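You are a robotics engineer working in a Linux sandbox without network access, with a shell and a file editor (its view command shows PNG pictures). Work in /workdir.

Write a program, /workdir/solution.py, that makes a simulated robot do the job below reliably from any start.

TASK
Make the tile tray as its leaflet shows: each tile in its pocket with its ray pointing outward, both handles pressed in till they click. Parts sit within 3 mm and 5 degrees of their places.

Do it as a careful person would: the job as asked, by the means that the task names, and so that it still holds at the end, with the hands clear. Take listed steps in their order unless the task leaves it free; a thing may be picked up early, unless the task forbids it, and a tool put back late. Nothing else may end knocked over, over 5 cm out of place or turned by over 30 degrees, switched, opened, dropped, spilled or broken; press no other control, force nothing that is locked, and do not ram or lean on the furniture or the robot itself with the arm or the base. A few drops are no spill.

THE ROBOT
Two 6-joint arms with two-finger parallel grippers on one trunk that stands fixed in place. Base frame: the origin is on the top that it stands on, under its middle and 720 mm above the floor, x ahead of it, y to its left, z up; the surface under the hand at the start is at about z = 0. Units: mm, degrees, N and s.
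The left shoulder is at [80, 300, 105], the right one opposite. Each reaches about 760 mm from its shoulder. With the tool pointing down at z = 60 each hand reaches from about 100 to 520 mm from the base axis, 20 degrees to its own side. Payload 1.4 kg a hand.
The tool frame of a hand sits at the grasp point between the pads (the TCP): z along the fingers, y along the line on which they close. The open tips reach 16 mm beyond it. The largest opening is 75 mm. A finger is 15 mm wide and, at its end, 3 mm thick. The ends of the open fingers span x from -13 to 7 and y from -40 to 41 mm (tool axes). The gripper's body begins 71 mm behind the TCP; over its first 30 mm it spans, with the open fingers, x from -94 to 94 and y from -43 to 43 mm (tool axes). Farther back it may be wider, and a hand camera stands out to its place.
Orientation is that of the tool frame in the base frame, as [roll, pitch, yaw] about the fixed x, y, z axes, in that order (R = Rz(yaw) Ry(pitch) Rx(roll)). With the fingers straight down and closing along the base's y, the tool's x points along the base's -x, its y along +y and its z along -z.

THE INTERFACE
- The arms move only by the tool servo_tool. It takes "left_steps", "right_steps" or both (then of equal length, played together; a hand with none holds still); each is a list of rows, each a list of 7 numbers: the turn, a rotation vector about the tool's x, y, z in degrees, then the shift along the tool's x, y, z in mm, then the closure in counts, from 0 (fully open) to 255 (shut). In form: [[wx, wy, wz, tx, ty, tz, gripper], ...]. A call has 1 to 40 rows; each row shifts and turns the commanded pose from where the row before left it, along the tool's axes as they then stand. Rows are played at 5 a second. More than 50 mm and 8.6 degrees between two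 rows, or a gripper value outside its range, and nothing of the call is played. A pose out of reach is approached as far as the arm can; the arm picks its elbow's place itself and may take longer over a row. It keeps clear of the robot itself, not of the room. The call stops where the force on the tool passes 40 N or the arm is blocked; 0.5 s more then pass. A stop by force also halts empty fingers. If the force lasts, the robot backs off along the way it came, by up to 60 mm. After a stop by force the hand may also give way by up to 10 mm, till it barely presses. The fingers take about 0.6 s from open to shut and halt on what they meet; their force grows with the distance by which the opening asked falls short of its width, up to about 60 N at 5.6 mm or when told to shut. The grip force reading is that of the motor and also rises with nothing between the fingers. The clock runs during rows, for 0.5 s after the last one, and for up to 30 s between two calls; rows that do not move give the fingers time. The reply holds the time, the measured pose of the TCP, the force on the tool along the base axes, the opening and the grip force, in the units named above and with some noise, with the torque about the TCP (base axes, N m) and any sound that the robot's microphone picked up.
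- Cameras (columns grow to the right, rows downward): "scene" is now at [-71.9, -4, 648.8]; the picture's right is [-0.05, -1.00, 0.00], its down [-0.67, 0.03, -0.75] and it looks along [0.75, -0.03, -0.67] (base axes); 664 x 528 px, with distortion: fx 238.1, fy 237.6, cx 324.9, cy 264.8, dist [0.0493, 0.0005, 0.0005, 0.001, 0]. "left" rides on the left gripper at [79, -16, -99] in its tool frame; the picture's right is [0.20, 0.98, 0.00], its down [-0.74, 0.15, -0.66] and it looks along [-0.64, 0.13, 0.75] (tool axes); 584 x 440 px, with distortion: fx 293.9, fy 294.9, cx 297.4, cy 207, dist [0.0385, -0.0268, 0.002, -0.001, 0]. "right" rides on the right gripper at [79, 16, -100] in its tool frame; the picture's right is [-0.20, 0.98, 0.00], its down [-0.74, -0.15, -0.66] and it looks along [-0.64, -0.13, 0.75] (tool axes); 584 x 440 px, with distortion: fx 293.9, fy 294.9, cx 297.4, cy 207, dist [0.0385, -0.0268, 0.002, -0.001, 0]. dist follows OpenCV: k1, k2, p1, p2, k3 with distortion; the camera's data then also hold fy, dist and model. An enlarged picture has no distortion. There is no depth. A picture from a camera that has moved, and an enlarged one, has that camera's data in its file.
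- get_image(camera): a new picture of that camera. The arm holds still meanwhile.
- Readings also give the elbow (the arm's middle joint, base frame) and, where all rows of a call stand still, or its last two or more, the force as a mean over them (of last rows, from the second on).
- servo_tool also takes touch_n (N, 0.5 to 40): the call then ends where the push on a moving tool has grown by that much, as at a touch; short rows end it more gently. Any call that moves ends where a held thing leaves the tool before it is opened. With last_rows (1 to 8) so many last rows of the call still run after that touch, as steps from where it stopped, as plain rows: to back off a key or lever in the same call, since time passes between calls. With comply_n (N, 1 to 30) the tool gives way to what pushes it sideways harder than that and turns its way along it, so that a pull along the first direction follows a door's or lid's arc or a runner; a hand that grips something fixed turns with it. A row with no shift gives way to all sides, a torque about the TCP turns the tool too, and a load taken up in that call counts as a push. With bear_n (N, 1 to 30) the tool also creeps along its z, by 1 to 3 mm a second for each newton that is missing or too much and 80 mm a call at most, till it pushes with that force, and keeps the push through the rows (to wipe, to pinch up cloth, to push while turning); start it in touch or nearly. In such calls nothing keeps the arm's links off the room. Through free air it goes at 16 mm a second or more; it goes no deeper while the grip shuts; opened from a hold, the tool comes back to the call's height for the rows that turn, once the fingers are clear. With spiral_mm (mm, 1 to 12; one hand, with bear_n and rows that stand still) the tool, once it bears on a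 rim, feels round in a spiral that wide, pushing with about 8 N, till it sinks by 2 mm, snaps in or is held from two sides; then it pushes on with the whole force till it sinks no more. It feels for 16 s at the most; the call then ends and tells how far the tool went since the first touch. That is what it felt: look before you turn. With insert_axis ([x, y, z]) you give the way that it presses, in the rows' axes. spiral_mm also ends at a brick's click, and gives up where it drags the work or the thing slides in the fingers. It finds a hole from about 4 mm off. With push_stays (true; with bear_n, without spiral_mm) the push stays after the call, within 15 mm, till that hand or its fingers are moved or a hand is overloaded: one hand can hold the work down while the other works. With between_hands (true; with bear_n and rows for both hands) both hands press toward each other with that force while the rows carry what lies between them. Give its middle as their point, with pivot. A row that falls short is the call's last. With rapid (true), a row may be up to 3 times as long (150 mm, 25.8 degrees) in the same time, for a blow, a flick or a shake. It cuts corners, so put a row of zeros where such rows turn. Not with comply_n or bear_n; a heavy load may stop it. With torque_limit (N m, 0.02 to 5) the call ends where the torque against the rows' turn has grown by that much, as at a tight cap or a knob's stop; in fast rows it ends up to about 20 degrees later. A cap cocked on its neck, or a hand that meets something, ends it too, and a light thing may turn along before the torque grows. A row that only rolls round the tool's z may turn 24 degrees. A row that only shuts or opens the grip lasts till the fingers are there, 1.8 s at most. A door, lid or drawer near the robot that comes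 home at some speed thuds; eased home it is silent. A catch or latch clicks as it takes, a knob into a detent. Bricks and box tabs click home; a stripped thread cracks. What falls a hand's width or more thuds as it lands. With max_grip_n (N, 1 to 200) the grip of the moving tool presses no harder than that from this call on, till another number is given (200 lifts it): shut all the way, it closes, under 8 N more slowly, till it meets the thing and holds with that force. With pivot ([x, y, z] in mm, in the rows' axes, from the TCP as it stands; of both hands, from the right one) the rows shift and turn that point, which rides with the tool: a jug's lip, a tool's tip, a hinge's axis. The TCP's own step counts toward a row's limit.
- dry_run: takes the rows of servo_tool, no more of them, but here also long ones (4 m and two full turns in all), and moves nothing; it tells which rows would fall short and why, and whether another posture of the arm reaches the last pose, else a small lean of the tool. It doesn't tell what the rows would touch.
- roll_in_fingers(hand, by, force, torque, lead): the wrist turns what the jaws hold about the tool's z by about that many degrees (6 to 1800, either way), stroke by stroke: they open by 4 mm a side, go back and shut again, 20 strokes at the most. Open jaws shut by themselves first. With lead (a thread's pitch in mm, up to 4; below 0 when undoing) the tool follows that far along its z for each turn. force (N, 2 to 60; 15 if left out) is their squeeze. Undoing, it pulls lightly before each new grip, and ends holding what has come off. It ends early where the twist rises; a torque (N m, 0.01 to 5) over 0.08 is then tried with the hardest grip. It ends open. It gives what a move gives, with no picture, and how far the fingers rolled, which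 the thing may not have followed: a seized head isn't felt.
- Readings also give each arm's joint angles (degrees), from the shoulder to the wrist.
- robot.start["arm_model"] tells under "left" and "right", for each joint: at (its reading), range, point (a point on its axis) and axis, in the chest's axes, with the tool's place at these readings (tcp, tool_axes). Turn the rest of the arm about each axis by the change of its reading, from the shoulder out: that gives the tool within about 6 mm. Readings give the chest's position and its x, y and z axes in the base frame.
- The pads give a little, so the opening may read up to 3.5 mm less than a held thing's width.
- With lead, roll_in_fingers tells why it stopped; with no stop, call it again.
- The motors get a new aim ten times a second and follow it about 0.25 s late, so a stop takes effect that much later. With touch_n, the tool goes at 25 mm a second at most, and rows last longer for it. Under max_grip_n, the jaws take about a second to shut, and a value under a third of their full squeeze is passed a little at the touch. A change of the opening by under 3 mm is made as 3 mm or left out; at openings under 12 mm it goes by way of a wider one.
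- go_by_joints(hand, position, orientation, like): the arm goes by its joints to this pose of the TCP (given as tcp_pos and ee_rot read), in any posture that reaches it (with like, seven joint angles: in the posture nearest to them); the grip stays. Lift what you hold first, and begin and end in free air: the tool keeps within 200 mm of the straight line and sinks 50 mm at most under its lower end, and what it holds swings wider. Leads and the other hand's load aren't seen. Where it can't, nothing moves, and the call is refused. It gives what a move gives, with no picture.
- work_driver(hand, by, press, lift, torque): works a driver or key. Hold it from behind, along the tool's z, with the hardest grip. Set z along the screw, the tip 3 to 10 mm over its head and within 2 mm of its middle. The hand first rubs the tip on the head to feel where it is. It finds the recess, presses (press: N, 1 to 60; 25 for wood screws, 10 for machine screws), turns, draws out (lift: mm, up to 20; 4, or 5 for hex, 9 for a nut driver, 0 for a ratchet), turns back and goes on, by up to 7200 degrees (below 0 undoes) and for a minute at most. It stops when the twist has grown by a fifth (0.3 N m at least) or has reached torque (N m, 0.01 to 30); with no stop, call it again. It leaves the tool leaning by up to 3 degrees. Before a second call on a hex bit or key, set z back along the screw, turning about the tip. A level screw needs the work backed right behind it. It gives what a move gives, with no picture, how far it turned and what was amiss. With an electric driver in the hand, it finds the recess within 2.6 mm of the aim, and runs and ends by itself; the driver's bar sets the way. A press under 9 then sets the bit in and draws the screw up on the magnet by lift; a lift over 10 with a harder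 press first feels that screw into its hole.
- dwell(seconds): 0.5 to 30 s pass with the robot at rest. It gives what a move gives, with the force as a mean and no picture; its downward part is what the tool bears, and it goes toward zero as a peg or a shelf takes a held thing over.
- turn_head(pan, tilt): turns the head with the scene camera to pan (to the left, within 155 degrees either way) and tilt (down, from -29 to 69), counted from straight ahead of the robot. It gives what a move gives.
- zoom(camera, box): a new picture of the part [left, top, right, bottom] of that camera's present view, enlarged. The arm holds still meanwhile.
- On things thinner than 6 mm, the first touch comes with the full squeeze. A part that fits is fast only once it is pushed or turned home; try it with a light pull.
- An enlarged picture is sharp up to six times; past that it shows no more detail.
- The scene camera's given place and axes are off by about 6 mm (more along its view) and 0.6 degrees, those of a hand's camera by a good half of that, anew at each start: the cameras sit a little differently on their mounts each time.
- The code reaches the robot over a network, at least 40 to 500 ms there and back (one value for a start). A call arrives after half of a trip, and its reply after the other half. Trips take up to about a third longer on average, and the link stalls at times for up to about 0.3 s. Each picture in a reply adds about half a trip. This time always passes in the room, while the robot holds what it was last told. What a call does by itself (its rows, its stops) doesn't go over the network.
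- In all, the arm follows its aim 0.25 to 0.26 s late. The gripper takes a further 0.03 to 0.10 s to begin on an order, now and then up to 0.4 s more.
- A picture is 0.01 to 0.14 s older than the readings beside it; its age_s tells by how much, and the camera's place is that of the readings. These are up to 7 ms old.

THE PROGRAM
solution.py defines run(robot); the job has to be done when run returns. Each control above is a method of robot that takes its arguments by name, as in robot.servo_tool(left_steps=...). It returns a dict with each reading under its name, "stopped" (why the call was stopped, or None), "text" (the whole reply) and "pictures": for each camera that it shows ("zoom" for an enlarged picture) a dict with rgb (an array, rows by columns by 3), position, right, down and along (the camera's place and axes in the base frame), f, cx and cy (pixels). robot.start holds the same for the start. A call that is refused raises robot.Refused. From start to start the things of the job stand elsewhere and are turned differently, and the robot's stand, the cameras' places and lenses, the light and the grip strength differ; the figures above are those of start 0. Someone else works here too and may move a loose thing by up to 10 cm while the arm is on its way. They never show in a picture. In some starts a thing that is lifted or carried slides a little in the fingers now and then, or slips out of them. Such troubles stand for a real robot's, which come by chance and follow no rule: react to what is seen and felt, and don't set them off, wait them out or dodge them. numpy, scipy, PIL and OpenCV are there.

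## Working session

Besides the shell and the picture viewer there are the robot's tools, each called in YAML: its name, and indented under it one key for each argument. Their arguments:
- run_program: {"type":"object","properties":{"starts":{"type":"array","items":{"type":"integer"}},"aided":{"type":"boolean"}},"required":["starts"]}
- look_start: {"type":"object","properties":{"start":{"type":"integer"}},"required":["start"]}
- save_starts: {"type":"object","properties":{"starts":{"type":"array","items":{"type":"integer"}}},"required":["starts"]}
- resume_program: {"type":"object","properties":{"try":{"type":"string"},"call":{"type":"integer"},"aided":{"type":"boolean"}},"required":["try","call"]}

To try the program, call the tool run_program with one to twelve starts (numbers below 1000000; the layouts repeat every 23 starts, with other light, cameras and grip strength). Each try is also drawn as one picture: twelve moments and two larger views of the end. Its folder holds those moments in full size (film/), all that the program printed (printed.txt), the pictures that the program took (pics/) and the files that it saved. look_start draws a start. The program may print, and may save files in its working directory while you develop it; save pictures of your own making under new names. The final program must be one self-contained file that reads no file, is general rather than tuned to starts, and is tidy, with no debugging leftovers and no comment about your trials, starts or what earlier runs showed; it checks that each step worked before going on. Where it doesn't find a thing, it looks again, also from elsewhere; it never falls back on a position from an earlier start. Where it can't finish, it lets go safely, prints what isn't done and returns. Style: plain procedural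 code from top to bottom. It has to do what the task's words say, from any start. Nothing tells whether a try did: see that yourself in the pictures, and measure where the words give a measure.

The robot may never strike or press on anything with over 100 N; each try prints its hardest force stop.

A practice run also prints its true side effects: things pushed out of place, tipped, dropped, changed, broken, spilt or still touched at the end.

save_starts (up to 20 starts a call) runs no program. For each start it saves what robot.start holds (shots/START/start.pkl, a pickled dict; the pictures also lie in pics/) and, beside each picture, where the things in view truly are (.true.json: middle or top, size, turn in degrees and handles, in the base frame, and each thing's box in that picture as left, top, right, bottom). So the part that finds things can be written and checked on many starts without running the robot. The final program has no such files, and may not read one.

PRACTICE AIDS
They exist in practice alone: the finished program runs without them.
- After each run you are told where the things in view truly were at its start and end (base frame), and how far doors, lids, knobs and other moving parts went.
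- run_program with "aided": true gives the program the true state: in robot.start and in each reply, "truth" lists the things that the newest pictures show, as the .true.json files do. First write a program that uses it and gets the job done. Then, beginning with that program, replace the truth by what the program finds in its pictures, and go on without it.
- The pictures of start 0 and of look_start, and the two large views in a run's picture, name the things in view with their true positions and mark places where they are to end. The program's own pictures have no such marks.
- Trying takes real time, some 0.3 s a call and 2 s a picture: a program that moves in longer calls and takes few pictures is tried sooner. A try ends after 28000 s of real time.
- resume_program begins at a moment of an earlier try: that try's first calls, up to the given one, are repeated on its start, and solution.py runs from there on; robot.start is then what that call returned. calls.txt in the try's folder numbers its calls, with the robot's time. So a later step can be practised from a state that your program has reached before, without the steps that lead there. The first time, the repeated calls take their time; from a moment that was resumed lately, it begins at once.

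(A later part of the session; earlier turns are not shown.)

run_program:
  starts: [223,224,225,226,227,228,229,230,231,232,233,234]
  aided: false

```text
start 223: the program ran to its end; ended at 1053 s after 678 calls; force stops 0; side effects: none; picture: runs/038_start223/film.png
truly, at the start (base frame, mm): teal tile middle [465.0, 452.0, 15.0], turned -111.0 degrees; blue tile middle [313.0, 453.0, 15.0], turned 136.0 degrees; purple tile middle [455.0, -225.0, 15.0], turned 87.0 degrees; green tile middle [325.0, -340.0, 15.0], turned -85.0 degrees; yellow tile middle [505.0, 328.0, 15.0], turned -62.0 degrees; pink tile middle [245.0, -195.0, 15.0], turned 10.0 degrees; white tile middle [406.0, 305.0, 15.0], turned -10.0 degrees; orange tile middle [422.0, -353.0, 15.0], turned -24.0 degrees; red tile middle [265.0, 303.0, 15.0], turned -164.0 degrees; tray handle middle [492.0, 211.0, 23.0], turned 180.0 degrees; tray handle middle [470.0, 41.0, 16.0], turned -65.0 degrees; tile parts board middle [356.0, -307.0, 5.0], turned -87.0 degrees; tile work board middle [355.0, 245.0, 11.0], turned -90.0 degrees; tray frame middle [310.0, 147.0, 17.0], turned -90.0 degrees; tile tray leaflet middle [644.0, 2.0, 133.0], turned -89.0 degrees
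truly, at the end (base frame, mm): teal tile middle [363.0, 199.0, 24.0], turned -90.0 degrees; blue tile middle [363.0, 147.0, 24.0], turned -90.0 degrees; purple tile middle [363.0, 93.0, 24.0], turned -90.0 degrees; green tile middle [309.0, 199.0, 24.0], turned -90.0 degrees; yellow tile middle [309.0, 146.0, 24.0], turned -90.0 degrees; pink tile middle [310.0, 93.0, 24.0], turned -90.0 degrees; white tile middle [256.0, 200.0, 24.0], turned -90.0 degrees; orange tile middle [257.0, 147.0, 24.0], turned -90.0 degrees; red tile middle [257.0, 93.0, 24.0], turned -90.0 degrees; tray handle middle [309.0, 244.0, 36.0], turned 89.0 degrees; tray handle middle [310.0, 48.0, 36.0], turned 90.0 degrees; tile parts board middle [356.0, -307.0, 5.0], turned -87.0 degrees
Slipped from the right hand: second handle
The tray is finished.

start 224: the program ran to its end; ended at 1106 s after 644 calls; force stops 0; side effects: none; picture: runs/038_start224/film.png
truly, at the start (base frame, mm): teal tile middle [382.0, 584.0, 12.0], turned 18.0 degrees; blue tile middle [275.0, 526.0, 15.0], turned -73.0 degrees; purple tile middle [414.0, -281.0, 15.0], turned -120.0 degrees; green tile middle [282.0, -165.0, 15.0], turned 98.0 degrees; yellow tile middle [476.0, 562.0, 15.0], turned -45.0 degrees; pink tile middle [318.0, -258.0, 15.0], turned 72.0 degrees; white tile middle [380.0, 430.0, 15.0], turned 92.0 degrees; orange tile middle [323.0, -355.0, 15.0], turned -17.0 degrees; red tile middle [464.0, 439.0, 15.0], turned 168.0 degrees; tray handle middle [510.0, 175.0, 15.0], turned 0.0 degrees; tray handle middle [469.0, 29.0, 6.0], turned -62.0 degrees; tile parts board middle [413.0, -280.0, 5.0], turned -95.0 degrees; tile work board middle [355.0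, 345.0, 11.0], turned -90.0 degrees; tray frame middle [310.0, 247.0, 17.0], turned -90.0 degrees; order tray middle [430.0, 980.0, 195.0], turned -90.0 degrees
truly, at the end (base frame, mm): teal tile middle [364.0, 300.0, 24.0], turned -90.0 degrees; blue tile middle [363.0, 248.0, 24.0], turned -90.0 degrees; purple tile middle [363.0, 194.0, 24.0], turned -90.0 degrees; green tile middle [310.0, 300.0, 24.0], turned -90.0 degrees; yellow tile middle [311.0, 248.0, 24.0], turned -90.0 degrees; pink tile middle [312.0, 195.0, 24.0], turned -90.0 degrees; white tile middle [257.0, 300.0, 24.0], turned -90.0 degrees; orange tile middle [258.0, 248.0, 24.0], turned -90.0 degrees; red tile middle [257.0, 195.0, 24.0], turned -90.0 degrees; tray handle middle [311.0, 150.0, 36.0], turned -90.0 degrees; tray handle middle [311.0, 346.0, 36.0], turned -91.0 degrees; tile parts board middle [413.0, -280.0, 5.0], turned -95.0 degrees
Slipped from the right hand: orange
Slipped from the left hand: green
Slipped from the left hand: red
The tray is finished.

start 225: the program ran to its end; ended at 1095 s after 672 calls; force stops 0; side effects: none; picture: runs/038_start225/film.png
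truly, at the start (base frame, mm): teal tile middle [261.0, 445.0, 15.0], turned -16.0 degrees; blue tile middle [397.0, 482.0, 15.0], turned -82.0 degrees; purple tile middle [218.0, -184.0, 15.0], turned 76.0 degrees; green tile middle [292.0, -200.0, 15.0], turned -64.0 degrees; yellow tile middle [483.0, 405.0, 15.0], turned 6.0 degrees; pink tile middle [482.0, -212.0, 15.0], turned -100.0 degrees; white tile middle [488.0, 509.0, 15.0], turned 42.0 degrees; orange tile middle [454.0, -284.0, 15.0], turned -121.0 degrees; red tile middle [363.0, 357.0, 15.0], turned 66.0 degrees; tray handle middle [517.0, 236.0, 16.0], turned 1.0 degrees; tray handle middle [410.0, -165.0, 16.0], turned -164.0 degrees; tile parts board middle [360.0, -293.0, 5.0], turned -92.0 degrees; tile work board middle [355.0, 295.0, 11.0], turned -90.0 degrees; order tray middle [430.0, 930.0, 195.0], turned -90.0 degrees; tray frame middle [310.0, 197.0, 17.0], turned -90.0 degrees
truly, at the end (base frame, mm): teal tile middle [363.0, 251.0, 24.0], turned -89.0 degrees; blue tile middle [363.0, 198.0, 24.0], turned -90.0 degrees; purple tile middle [363.0, 144.0, 24.0], turned -90.0 degrees; green tile middle [310.0, 250.0, 24.0], turned -90.0 degrees; yellow tile middle [310.0, 197.0, 24.0], turned 0.0 degrees; pink tile middle [312.0, 145.0, 24.0], turned -90.0 degrees; white tile middle [257.0, 250.0, 24.0], turned -90.0 degrees; orange tile middle [258.0, 196.0, 24.0], turned -90.0 degrees; red tile middle [257.0, 143.0, 24.0], turned -90.0 degrees; tray handle middle [311.0, 99.0, 36.0], turned -90.0 degrees; tray handle middle [310.0, 295.0, 36.0], turned -90.0 degrees; tile parts board middle [360.0, -293.0, 5.0], turned -92.0 degrees
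The tray is finished.

start 226: the program ran to its end; ended at 902 s after 547 calls; force stops 0; side effects: none; picture: runs/038_start226/film.png
truly, at the start (base frame, mm): teal tile middle [354.0, 483.0, 12.0], turned -7.0 degrees; blue tile middle [270.0, 449.0, 15.0], turned 158.0 degrees; purple tile middle [461.0, -250.0, 15.0], turned -70.0 degrees; green tile middle [265.0, -320.0, 15.0], turned -42.0 degrees; yellow tile middle [492.0, 428.0, 15.0], turned -35.0 degrees; pink tile middle [243.0, -231.0, 15.0], turned 80.0 degrees; white tile middle [526.0, 310.0, 12.0], turned 123.0 degrees; orange tile middle [390.0, -393.0, 15.0], turned 177.0 degrees; red tile middle [312.0, 345.0, 15.0], turned 6.0 degrees; tray handle middle [470.0, 230.0, 33.0], turned 0.0 degrees; tray handle middle [398.0, -163.0, 13.0], turned 77.0 degrees; tile parts board middle [365.0, -330.0, 5.0], turned -91.0 degrees; tile work board middle [355.0, 245.0, 11.0], turned -90.0 degrees; tile tray leaflet middle [640.0, 10.0, 133.0], turned -90.0 degrees; tray frame middle [310.0, 147.0, 17.0], turned -90.0 degrees; order tray middle [430.0, 880.0, 195.0], turned -90.0 degrees
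truly, at the end (base frame, mm): teal tile middle [364.0, 201.0, 24.0], turned -90.0 degrees; blue tile middle [363.0, 148.0, 24.0], turned -90.0 degrees; purple tile middle [363.0, 93.0, 24.0], turned -90.0 degrees; green tile middle [312.0, 200.0, 24.0], turned -90.0 degrees; yellow tile middle [310.0, 147.0, 24.0], turned -90.0 degrees; pink tile middle [311.0, 95.0, 24.0], turned -90.0 degrees; white tile middle [257.0, 200.0, 24.0], turned -90.0 degrees; orange tile middle [259.0, 148.0, 24.0], turned -90.0 degrees; red tile middle [258.0, 93.0, 24.0], turned -90.0 degrees; tray handle middle [311.0, 49.0, 36.0], turned -90.0 degrees; tray handle middle [311.0, 245.0, 36.0], turned -90.0 degrees; tile parts board middle [365.0, -330.0, 5.0], turned -91.0 degrees
The tray is finished.

start 227: the program ran to its end; ended at 1228 s after 719 calls; force stops 0; side effects: none; picture: runs/038_start227/film.png
truly, at the start (base frame, mm): teal tile middle [493.0, 462.0, 15.0], turned 31.0 degrees; blue tile middle [229.0, 479.0, 12.0], turned -175.0 degrees; purple tile middle [312.0, -407.0, 15.0], turned 149.0 degrees; green tile middle [415.0, -427.0, 15.0], turned 114.0 degrees; yellow tile middle [306.0, 344.0, 15.0], turned -6.0 degrees; pink tile middle [257.0, -215.0, 15.0], turned 96.0 degrees; white tile middle [466.0, 325.0, 15.0], turned -162.0 degrees; orange tile middle [458.0, -226.0, 15.0], turned 166.0 degrees; red tile middle [385.0, 441.0, 15.0], turned 104.0 degrees; tray handle middle [480.0, 178.0, 16.0], turned 92.0 degrees; tray handle middle [471.0, -76.0, 6.0], turned 141.0 degrees; tile parts board middle [375.0, -340.0, 5.0], turned -90.0 degrees; tile work board middle [355.0, 245.0, 11.0], turned -90.0 degrees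; tray frame middle [310.0, 147.0, 17.0], turned -90.0 degrees; tile tray leaflet middle [640.0, 10.0, 133.0], turned -90.0 degrees
truly, at the end (base frame, mm): teal tile middle [364.0, 201.0, 24.0], turned -90.0 degrees; blue tile middle [363.0, 148.0, 24.0], turned -90.0 degrees; purple tile middle [363.0, 94.0, 24.0], turned -90.0 degrees; green tile middle [311.0, 200.0, 24.0], turned -90.0 degrees; yellow tile middle [310.0, 147.0, 24.0], turned -90.0 degrees; pink tile middle [311.0, 94.0, 24.0], turned -90.0 degrees; white tile middle [259.0, 201.0, 24.0], turned -90.0 degrees; orange tile middle [258.0, 147.0, 24.0], turned -90.0 degrees; red tile middle [257.0, 94.0, 24.0], turned -90.0 degrees; tray handle middle [310.0, 49.0, 36.0], turned -90.0 degrees; tray handle middle [311.0, 245.0, 36.0], turned -90.0 degrees; tile parts board middle [375.0, -340.0, 5.0], turned -90.0 degrees
The tray is finished.

start 228: the program ran to its end; ended at 1114 s after 639 calls; force stops 0; side effects: none; picture: runs/038_start228/film.png
truly, at the start (base frame, mm): teal tile middle [421.0, 414.0, 15.0], turned 48.0 degrees; blue tile middle [265.0, 582.0, 12.0], turned 110.0 degrees; purple tile middle [492.0, -191.0, 15.0], turned -48.0 degrees; green tile middle [414.0, -239.0, 15.0], turned -20.0 degrees; yellow tile middle [521.0, 538.0, 13.0], turned 142.0 degrees; pink tile middle [262.0, -308.0, 15.0], turned 19.0 degrees; white tile middle [526.0, 408.0, 11.0], turned 102.0 degrees; orange tile middle [408.0, -322.0, 15.0], turned 2.0 degrees; red tile middle [309.0, 506.0, 15.0], turned -111.0 degrees; tray handle middle [434.0, 181.0, 16.0], turned -174.0 degrees; tray handle middle [426.0, 9.0, 6.0], turned -105.0 degrees; tile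 parts board middle [375.0, -240.0, 5.0], turned -90.0 degrees; tile work board middle [355.0, 345.0, 11.0], turned -90.0 degrees; tray frame middle [310.0, 247.0, 17.0], turned -90.0 degrees; order tray middle [430.0, 980.0, 195.0], turned -90.0 degrees; tile tray leaflet middle [642.0, 77.0, 133.0], turned -89.0 degrees
truly, at the end (base frame, mm): teal tile middle [363.0, 299.0, 24.0], turned -90.0 degrees; blue tile middle [362.0, 247.0, 24.0], turned -90.0 degrees; purple tile middle [363.0, 194.0, 24.0], turned -90.0 degrees; green tile middle [309.0, 299.0, 24.0], turned -90.0 degrees; yellow tile middle [309.0, 247.0, 24.0], turned 90.0 degrees; pink tile middle [309.0, 193.0, 24.0], turned -90.0 degrees; white tile middle [257.0, 300.0, 24.0], turned -89.0 degrees; orange tile middle [257.0, 247.0, 24.0], turned -90.0 degrees; red tile middle [257.0, 193.0, 24.0], turned -90.0 degrees; tray handle middle [309.0, 344.0, 36.0], turned -90.0 degrees; tray handle middle [310.0, 148.0, 36.0], turned -90.0 degrees; tile parts board middle [375.0, -240.0, 5.0], turned -90.0 degrees
The tray is finished.

start 229: the program ran to its end; ended at 1005 s after 644 calls; force stops 0; side effects: none; picture: runs/038_start229/film.png
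truly, at the start (base frame, mm): teal tile middle [274.0, 534.0, 15.0], turned -70.0 degrees; blue tile middle [380.0, 515.0, 15.0], turned -177.0 degrees; purple tile middle [463.0, -164.0, 15.0], turned 74.0 degrees; green tile middle [485.0, -273.0, 15.0], turned -12.0 degrees; yellow tile middle [446.0, 414.0, 15.0], turned 60.0 degrees; pink tile middle [344.0, -215.0, 15.0], turned -66.0 degrees; white tile middle [349.0, 445.0, 15.0], turned -28.0 degrees; orange tile middle [306.0, -374.0, 15.0], turned -63.0 degrees; red tile middle [464.0, 580.0, 13.0], turned 28.0 degrees; tray handle middle [437.0, 103.0, 14.0], turned -97.0 degrees; tray handle middle [464.0, 7.0, 6.0], turned 96.0 degrees; tile parts board middle [373.0, -286.0, 5.0], turned -83.0 degrees; tile work board middle [355.0, 345.0, 11.0], turned -90.0 degrees; tray frame middle [310.0, 247.0, 17.0], turned -90.0 degrees; order tray middle [430.0, 980.0, 195.0], turned -90.0 degrees
truly, at the end (base frame, mm): teal tile middle [363.0, 299.0, 24.0], turned -90.0 degrees; blue tile middle [363.0, 246.0, 24.0], turned -90.0 degrees; purple tile middle [363.0, 194.0, 24.0], turned -90.0 degrees; green tile middle [310.0, 300.0, 24.0], turned -91.0 degrees; yellow tile middle [309.0, 246.0, 24.0], turned 0.0 degrees; pink tile middle [309.0, 194.0, 24.0], turned -90.0 degrees; white tile middle [258.0, 301.0, 24.0], turned -90.0 degrees; orange tile middle [257.0, 248.0, 24.0], turned -90.0 degrees; red tile middle [257.0, 194.0, 24.0], turned -90.0 degrees; tray handle middle [310.0, 345.0, 36.0], turned -90.0 degrees; tray handle middle [309.0, 149.0, 36.0], turned -90.0 degrees; tile parts board middle [373.0, -286.0, 5.0], turned -83.0 degrees
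The tray is finished.

start 230: the program ran to its end; ended at 1230 s after 633 calls; force stops 0; side effects: none; picture: runs/038_start230/film.png
truly, at the start (base frame, mm): teal tile middle [320.0, 428.0, 15.0], turned -151.0 degrees; blue tile middle [395.0, 450.0, 15.0], turned 15.0 degrees; purple tile middle [323.0, -307.0, 15.0], turned -133.0 degrees; green tile middle [295.0, -401.0, 15.0], turned 147.0 degrees; yellow tile middle [502.0, 333.0, 15.0], turned -9.0 degrees; pink tile middle [258.0, -225.0, 15.0], turned 65.0 degrees; white tile middle [499.0, 455.0, 15.0], turned -101.0 degrees; orange tile middle [464.0, -260.0, 15.0], turned 5.0 degrees; red tile middle [403.0, 365.0, 15.0], turned -117.0 degrees; tray handle middle [450.0, 109.0, 23.0], turned 178.0 degrees; tray handle middle [395.0, -163.0, 21.0], turned 96.0 degrees; tile work board middle [355.0, 245.0, 11.0], turned -90.0 degrees; tile parts board middle [375.0, -340.0, 5.0], turned -90.0 degrees; tray frame middle [310.0, 147.0, 17.0], turned -90.0 degrees; tile tray leaflet middle [644.0, -14.0, 133.0], turned -91.0 degrees
truly, at the end (base frame, mm): teal tile middle [363.0, 200.0, 24.0], turned -90.0 degrees; blue tile middle [363.0, 147.0, 24.0], turned -90.0 degrees; purple tile middle [363.0, 93.0, 24.0], turned -90.0 degrees; green tile middle [311.0, 199.0, 24.0], turned -90.0 degrees; yellow tile middle [311.0, 146.0, 24.0], turned -90.0 degrees; pink tile middle [310.0, 94.0, 24.0], turned -90.0 degrees; white tile middle [257.0, 200.0, 24.0], turned -90.0 degrees; orange tile middle [258.0, 146.0, 24.0], turned -90.0 degrees; red tile middle [258.0, 93.0, 24.0], turned -90.0 degrees; tray handle middle [310.0, 48.0, 36.0], turned -90.0 degrees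; tray handle middle [311.0, 244.0, 36.0], turned -90.0 degrees; tile parts board middle [375.0, -340.0, 5.0], turned -90.0 degrees
Slipped from the left hand: purple
The tray is finished.

start 231: the program ran to its end; ended at 953 s after 621 calls; force stops 0; side effects: none; picture: runs/038_start231/film.png
truly, at the start (base frame, mm): teal tile middle [463.0, 465.0, 15.0], turned 99.0 degrees; purple tile middle [281.0, -464.0, 15.0], turned -105.0 degrees; green tile middle [366.0, -292.0, 15.0], turned 86.0 degrees; yellow tile middle [386.0, 480.0, 12.0], turned -178.0 degrees; pink tile middle [240.0, -182.0, 5.0], turned 172.0 degrees; white tile middle [466.0, 376.0, 15.0], turned -106.0 degrees; orange tile middle [371.0, -420.0, 15.0], turned 164.0 degrees; red tile middle [344.0, 319.0, 15.0], turned -14.0 degrees; tray handle middle [470.0, 230.0, 33.0], turned 0.0 degrees; tray handle middle [485.0, 46.0, 16.0], turned -27.0 degrees; tile work board middle [355.0, 245.0, 11.0], turned -90.0 degrees; tile parts board middle [391.0, -385.0, 5.0], turned -89.0 degrees; tray frame middle [310.0, 147.0, 17.0], turned -90.0 degrees; tile tray leaflet middle [640.0, 10.0, 133.0], turned -90.0 degrees
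truly, at the end (base frame, mm): teal tile middle [363.0, 199.0, 24.0], turned -91.0 degrees; blue tile middle [363.0, 145.0, 24.0], turned -90.0 degrees; purple tile middle [364.0, 94.0, 24.0], turned -90.0 degrees; green tile middle [311.0, 198.0, 24.0], turned -90.0 degrees; yellow tile middle [310.0, 146.0, 24.0], turned 90.0 degrees; pink tile middle [309.0, 93.0, 24.0], turned -90.0 degrees; white tile middle [256.0, 199.0, 24.0], turned -90.0 degrees; orange tile middle [257.0, 146.0, 24.0], turned -90.0 degrees; red tile middle [258.0, 92.0, 24.0], turned -90.0 degrees; tray handle middle [310.0, 48.0, 36.0], turned -90.0 degrees; tray handle middle [310.0, 244.0, 36.0], turned 90.0 degrees; tile parts board middle [391.0, -385.0, 5.0], turned -89.0 degrees
The tray is finished.

start 232: the program ran to its end; ended at 1044 s after 572 calls; force stops 0; side effects: none; picture: runs/038_start232/film.png
truly, at the start (base frame, mm): teal tile middle [262.0, 405.0, 15.0], turned 94.0 degrees; blue tile middle [411.0, 438.0, 15.0], turned -58.0 degrees; purple tile middle [457.0, -236.0, 15.0], turned 118.0 degrees; green tile middle [266.0, -403.0, 15.0], turned 178.0 degrees; yellow tile middle [462.0, 339.0, 15.0], turned -84.0 degrees; pink tile middle [269.0, -197.0, 15.0], turned -85.0 degrees; white tile middle [498.0, 452.0, 15.0], turned 74.0 degrees; orange tile middle [366.0, -352.0, 15.0], turned 144.0 degrees; red tile middle [286.0, 480.0, 12.0], turned 91.0 degrees; tray handle middle [470.0, 230.0, 33.0], turned 0.0 degrees; tray handle middle [379.0, -174.0, 13.0], turned 90.0 degrees; tile parts board middle [363.0, -340.0, 5.0], turned -90.0 degrees; tile work board middle [355.0, 245.0, 11.0], turned -90.0 degrees; tray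 frame middle [310.0, 147.0, 17.0], turned -90.0 degrees; tile tray leaflet middle [640.0, 10.0, 133.0], turned -90.0 degrees
truly, at the end (base frame, mm): teal tile middle [364.0, 200.0, 24.0], turned -90.0 degrees; blue tile middle [363.0, 148.0, 24.0], turned -90.0 degrees; purple tile middle [364.0, 94.0, 24.0], turned -90.0 degrees; green tile middle [312.0, 200.0, 24.0], turned -90.0 degrees; yellow tile middle [310.0, 147.0, 24.0], turned -90.0 degrees; pink tile middle [312.0, 95.0, 24.0], turned -90.0 degrees; white tile middle [257.0, 201.0, 24.0], turned -90.0 degrees; orange tile middle [258.0, 148.0, 24.0], turned -91.0 degrees; red tile middle [257.0, 95.0, 24.0], turned -90.0 degrees; tray handle middle [311.0, 49.0, 36.0], turned -90.0 degrees; tray handle middle [311.0, 245.0, 36.0], turned -91.0 degrees; tile parts board middle [363.0, -340.0, 5.0], turned -90.0 degrees
Slipped from the left hand: blue
Slipped from the left hand: red
The tray is finished.

start 233: the program ran to its end; ended at 1088 s after 582 calls; force stops 0; side effects: none; picture: runs/038_start233/film.png
truly, at the start (base frame, mm): teal tile middle [211.0, 509.0, 15.0], turned 170.0 degrees; blue tile middle [357.0, 497.0, 15.0], turned -17.0 degrees; purple tile middle [279.0, -393.0, 15.0], turned 166.0 degrees; green tile middle [334.0, -303.0, 15.0], turned 21.0 degrees; yellow tile middle [451.0, 446.0, 15.0], turned 149.0 degrees; pink tile middle [431.0, -336.0, 15.0], turned -67.0 degrees; white tile middle [331.0, 408.0, 15.0], turned 163.0 degrees; orange tile middle [400.0, -212.0, 15.0], turned 13.0 degrees; red tile middle [226.0, 377.0, 15.0], turned 12.0 degrees; tray handle middle [353.0, 44.0, 6.0], turned 91.0 degrees; tray handle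 middle [422.0, 185.0, 16.0], turned -82.0 degrees; tile parts board middle [321.0, -327.0, 5.0], turned -94.0 degrees; tile work board middle [305.0, 295.0, 11.0], turned -90.0 degrees; tray frame middle [260.0, 197.0, 17.0], turned -90.0 degrees; tile tray leaflet middle [597.0, 62.0, 133.0], turned -90.0 degrees
truly, at the end (base frame, mm): teal tile middle [314.0, 250.0, 24.0], turned -90.0 degrees; blue tile middle [313.0, 198.0, 24.0], turned -90.0 degrees; purple tile middle [313.0, 143.0, 24.0], turned -90.0 degrees; green tile middle [261.0, 250.0, 24.0], turned -90.0 degrees; yellow tile middle [260.0, 197.0, 24.0], turned 90.0 degrees; pink tile middle [260.0, 145.0, 24.0], turned -90.0 degrees; white tile middle [207.0, 250.0, 24.0], turned -90.0 degrees; orange tile middle [208.0, 197.0, 24.0], turned -90.0 degrees; red tile middle [208.0, 144.0, 24.0], turned -90.0 degrees; tray handle middle [260.0, 99.0, 36.0], turned -90.0 degrees; tray handle middle [261.0, 295.0, 36.0], turned -91.0 degrees; tile parts board middle [321.0, -327.0, 5.0], turned -94.0 degrees
The tray is finished.

start 234: the program ran to its end; ended at 1069 s after 602 calls; force stops 0; side effects: none; picture: runs/038_start234/film.png
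truly, at the start (base frame, mm): teal tile middle [224.0, 582.0, 12.0], turned 5.0 degrees; blue tile middle [384.0, 579.0, 13.0], turned -154.0 degrees; purple tile middle [463.0, -233.0, 15.0], turned -171.0 degrees; green tile middle [284.0, -245.0, 15.0], turned 143.0 degrees; yellow tile middle [516.0, 513.0, 13.0], turned -104.0 degrees; pink tile middle [390.0, -160.0, 15.0], turned 60.0 degrees; white tile middle [365.0, 445.0, 15.0], turned 3.0 degrees; orange tile middle [461.0, -153.0, 15.0], turned 82.0 degrees; red tile middle [276.0, 430.0, 15.0], turned -18.0 degrees; tray handle middle [452.0, 191.0, 23.0], turned -125.0 degrees; tray handle middle [399.0, 26.0, 6.0], turned -148.0 degrees; tile parts board middle [343.0, -253.0, 5.0], turned -100.0 degrees; tile work board middle [355.0, 345.0, 11.0], turned -90.0 degrees; tray frame middle [310.0, 247.0, 17.0], turned -90.0 degrees; order tray middle [430.0, 980.0, 195.0], turned -90.0 degrees
truly, at the end (base frame, mm): teal tile middle [363.0, 301.0, 24.0], turned -90.0 degrees; blue tile middle [363.0, 248.0, 24.0], turned -90.0 degrees; purple tile middle [362.0, 194.0, 24.0], turned -90.0 degrees; green tile middle [309.0, 300.0, 24.0], turned -90.0 degrees; yellow tile middle [309.0, 248.0, 24.0], turned -90.0 degrees; pink tile middle [309.0, 195.0, 24.0], turned -90.0 degrees; white tile middle [257.0, 301.0, 24.0], turned -90.0 degrees; orange tile middle [257.0, 247.0, 24.0], turned -90.0 degrees; red tile middle [257.0, 194.0, 24.0], turned -90.0 degrees; tray handle middle [310.0, 149.0, 36.0], turned -90.0 degrees; tray handle middle [310.0, 345.0, 36.0], turned -90.0 degrees; tile parts board middle [343.0, -253.0, 5.0], turned -100.0 degrees
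Slipped from the left hand: yellow
Slipped from the right hand: orange
Slipped from the right hand: purple
Slipped from the left hand: second handle
The tray is finished.
```

```bash
cd /workdir; cmp solution.py runs/038_start234/solution.py && cmp solution.py runs/037_start208/solution.py && echo "solution.py is the tested file"
echo finished: $(grep -l "The tray is finished" runs/03[78]_start*/printed.txt | wc -l) tries with slips: $(grep -l Slipped runs/03[78]_start*/printed.txt | wc -l) slips: $(cat runs/03[78]_start*/printed.txt | grep -c Slipped)
python3 - <<'E'
import glob,cv2
ims=[]
for s in ('038_start224','038_start232','038_start234'):
    im=cv2.imread(sorted(glob.glob(f'/workdir/runs/{s}/film/*.png'))[-1]);h,w=im.shape[:2]
    ims.append(cv2.resize(im[int(h*.2):int(h*.72),int(w*.36):int(w*.92)],(480,355),interpolation=cv2.INTER_CUBIC))
cv2.imwrite('/workdir/pics/end.png',cv2.hconcat(ims))
E
```

```text
solution.py is the tested file
finished: 24 tries with slips: 9 slips: 15
```

View /workdir/pics/end.png

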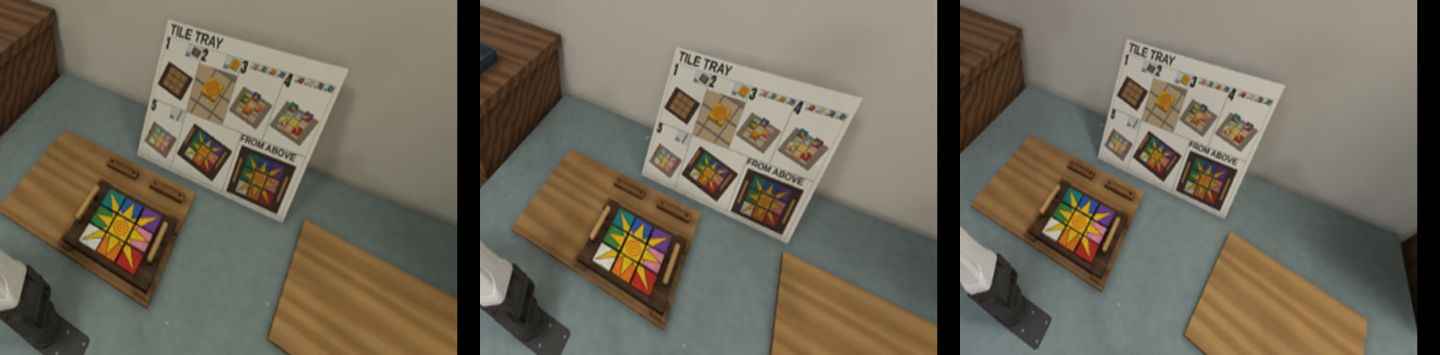

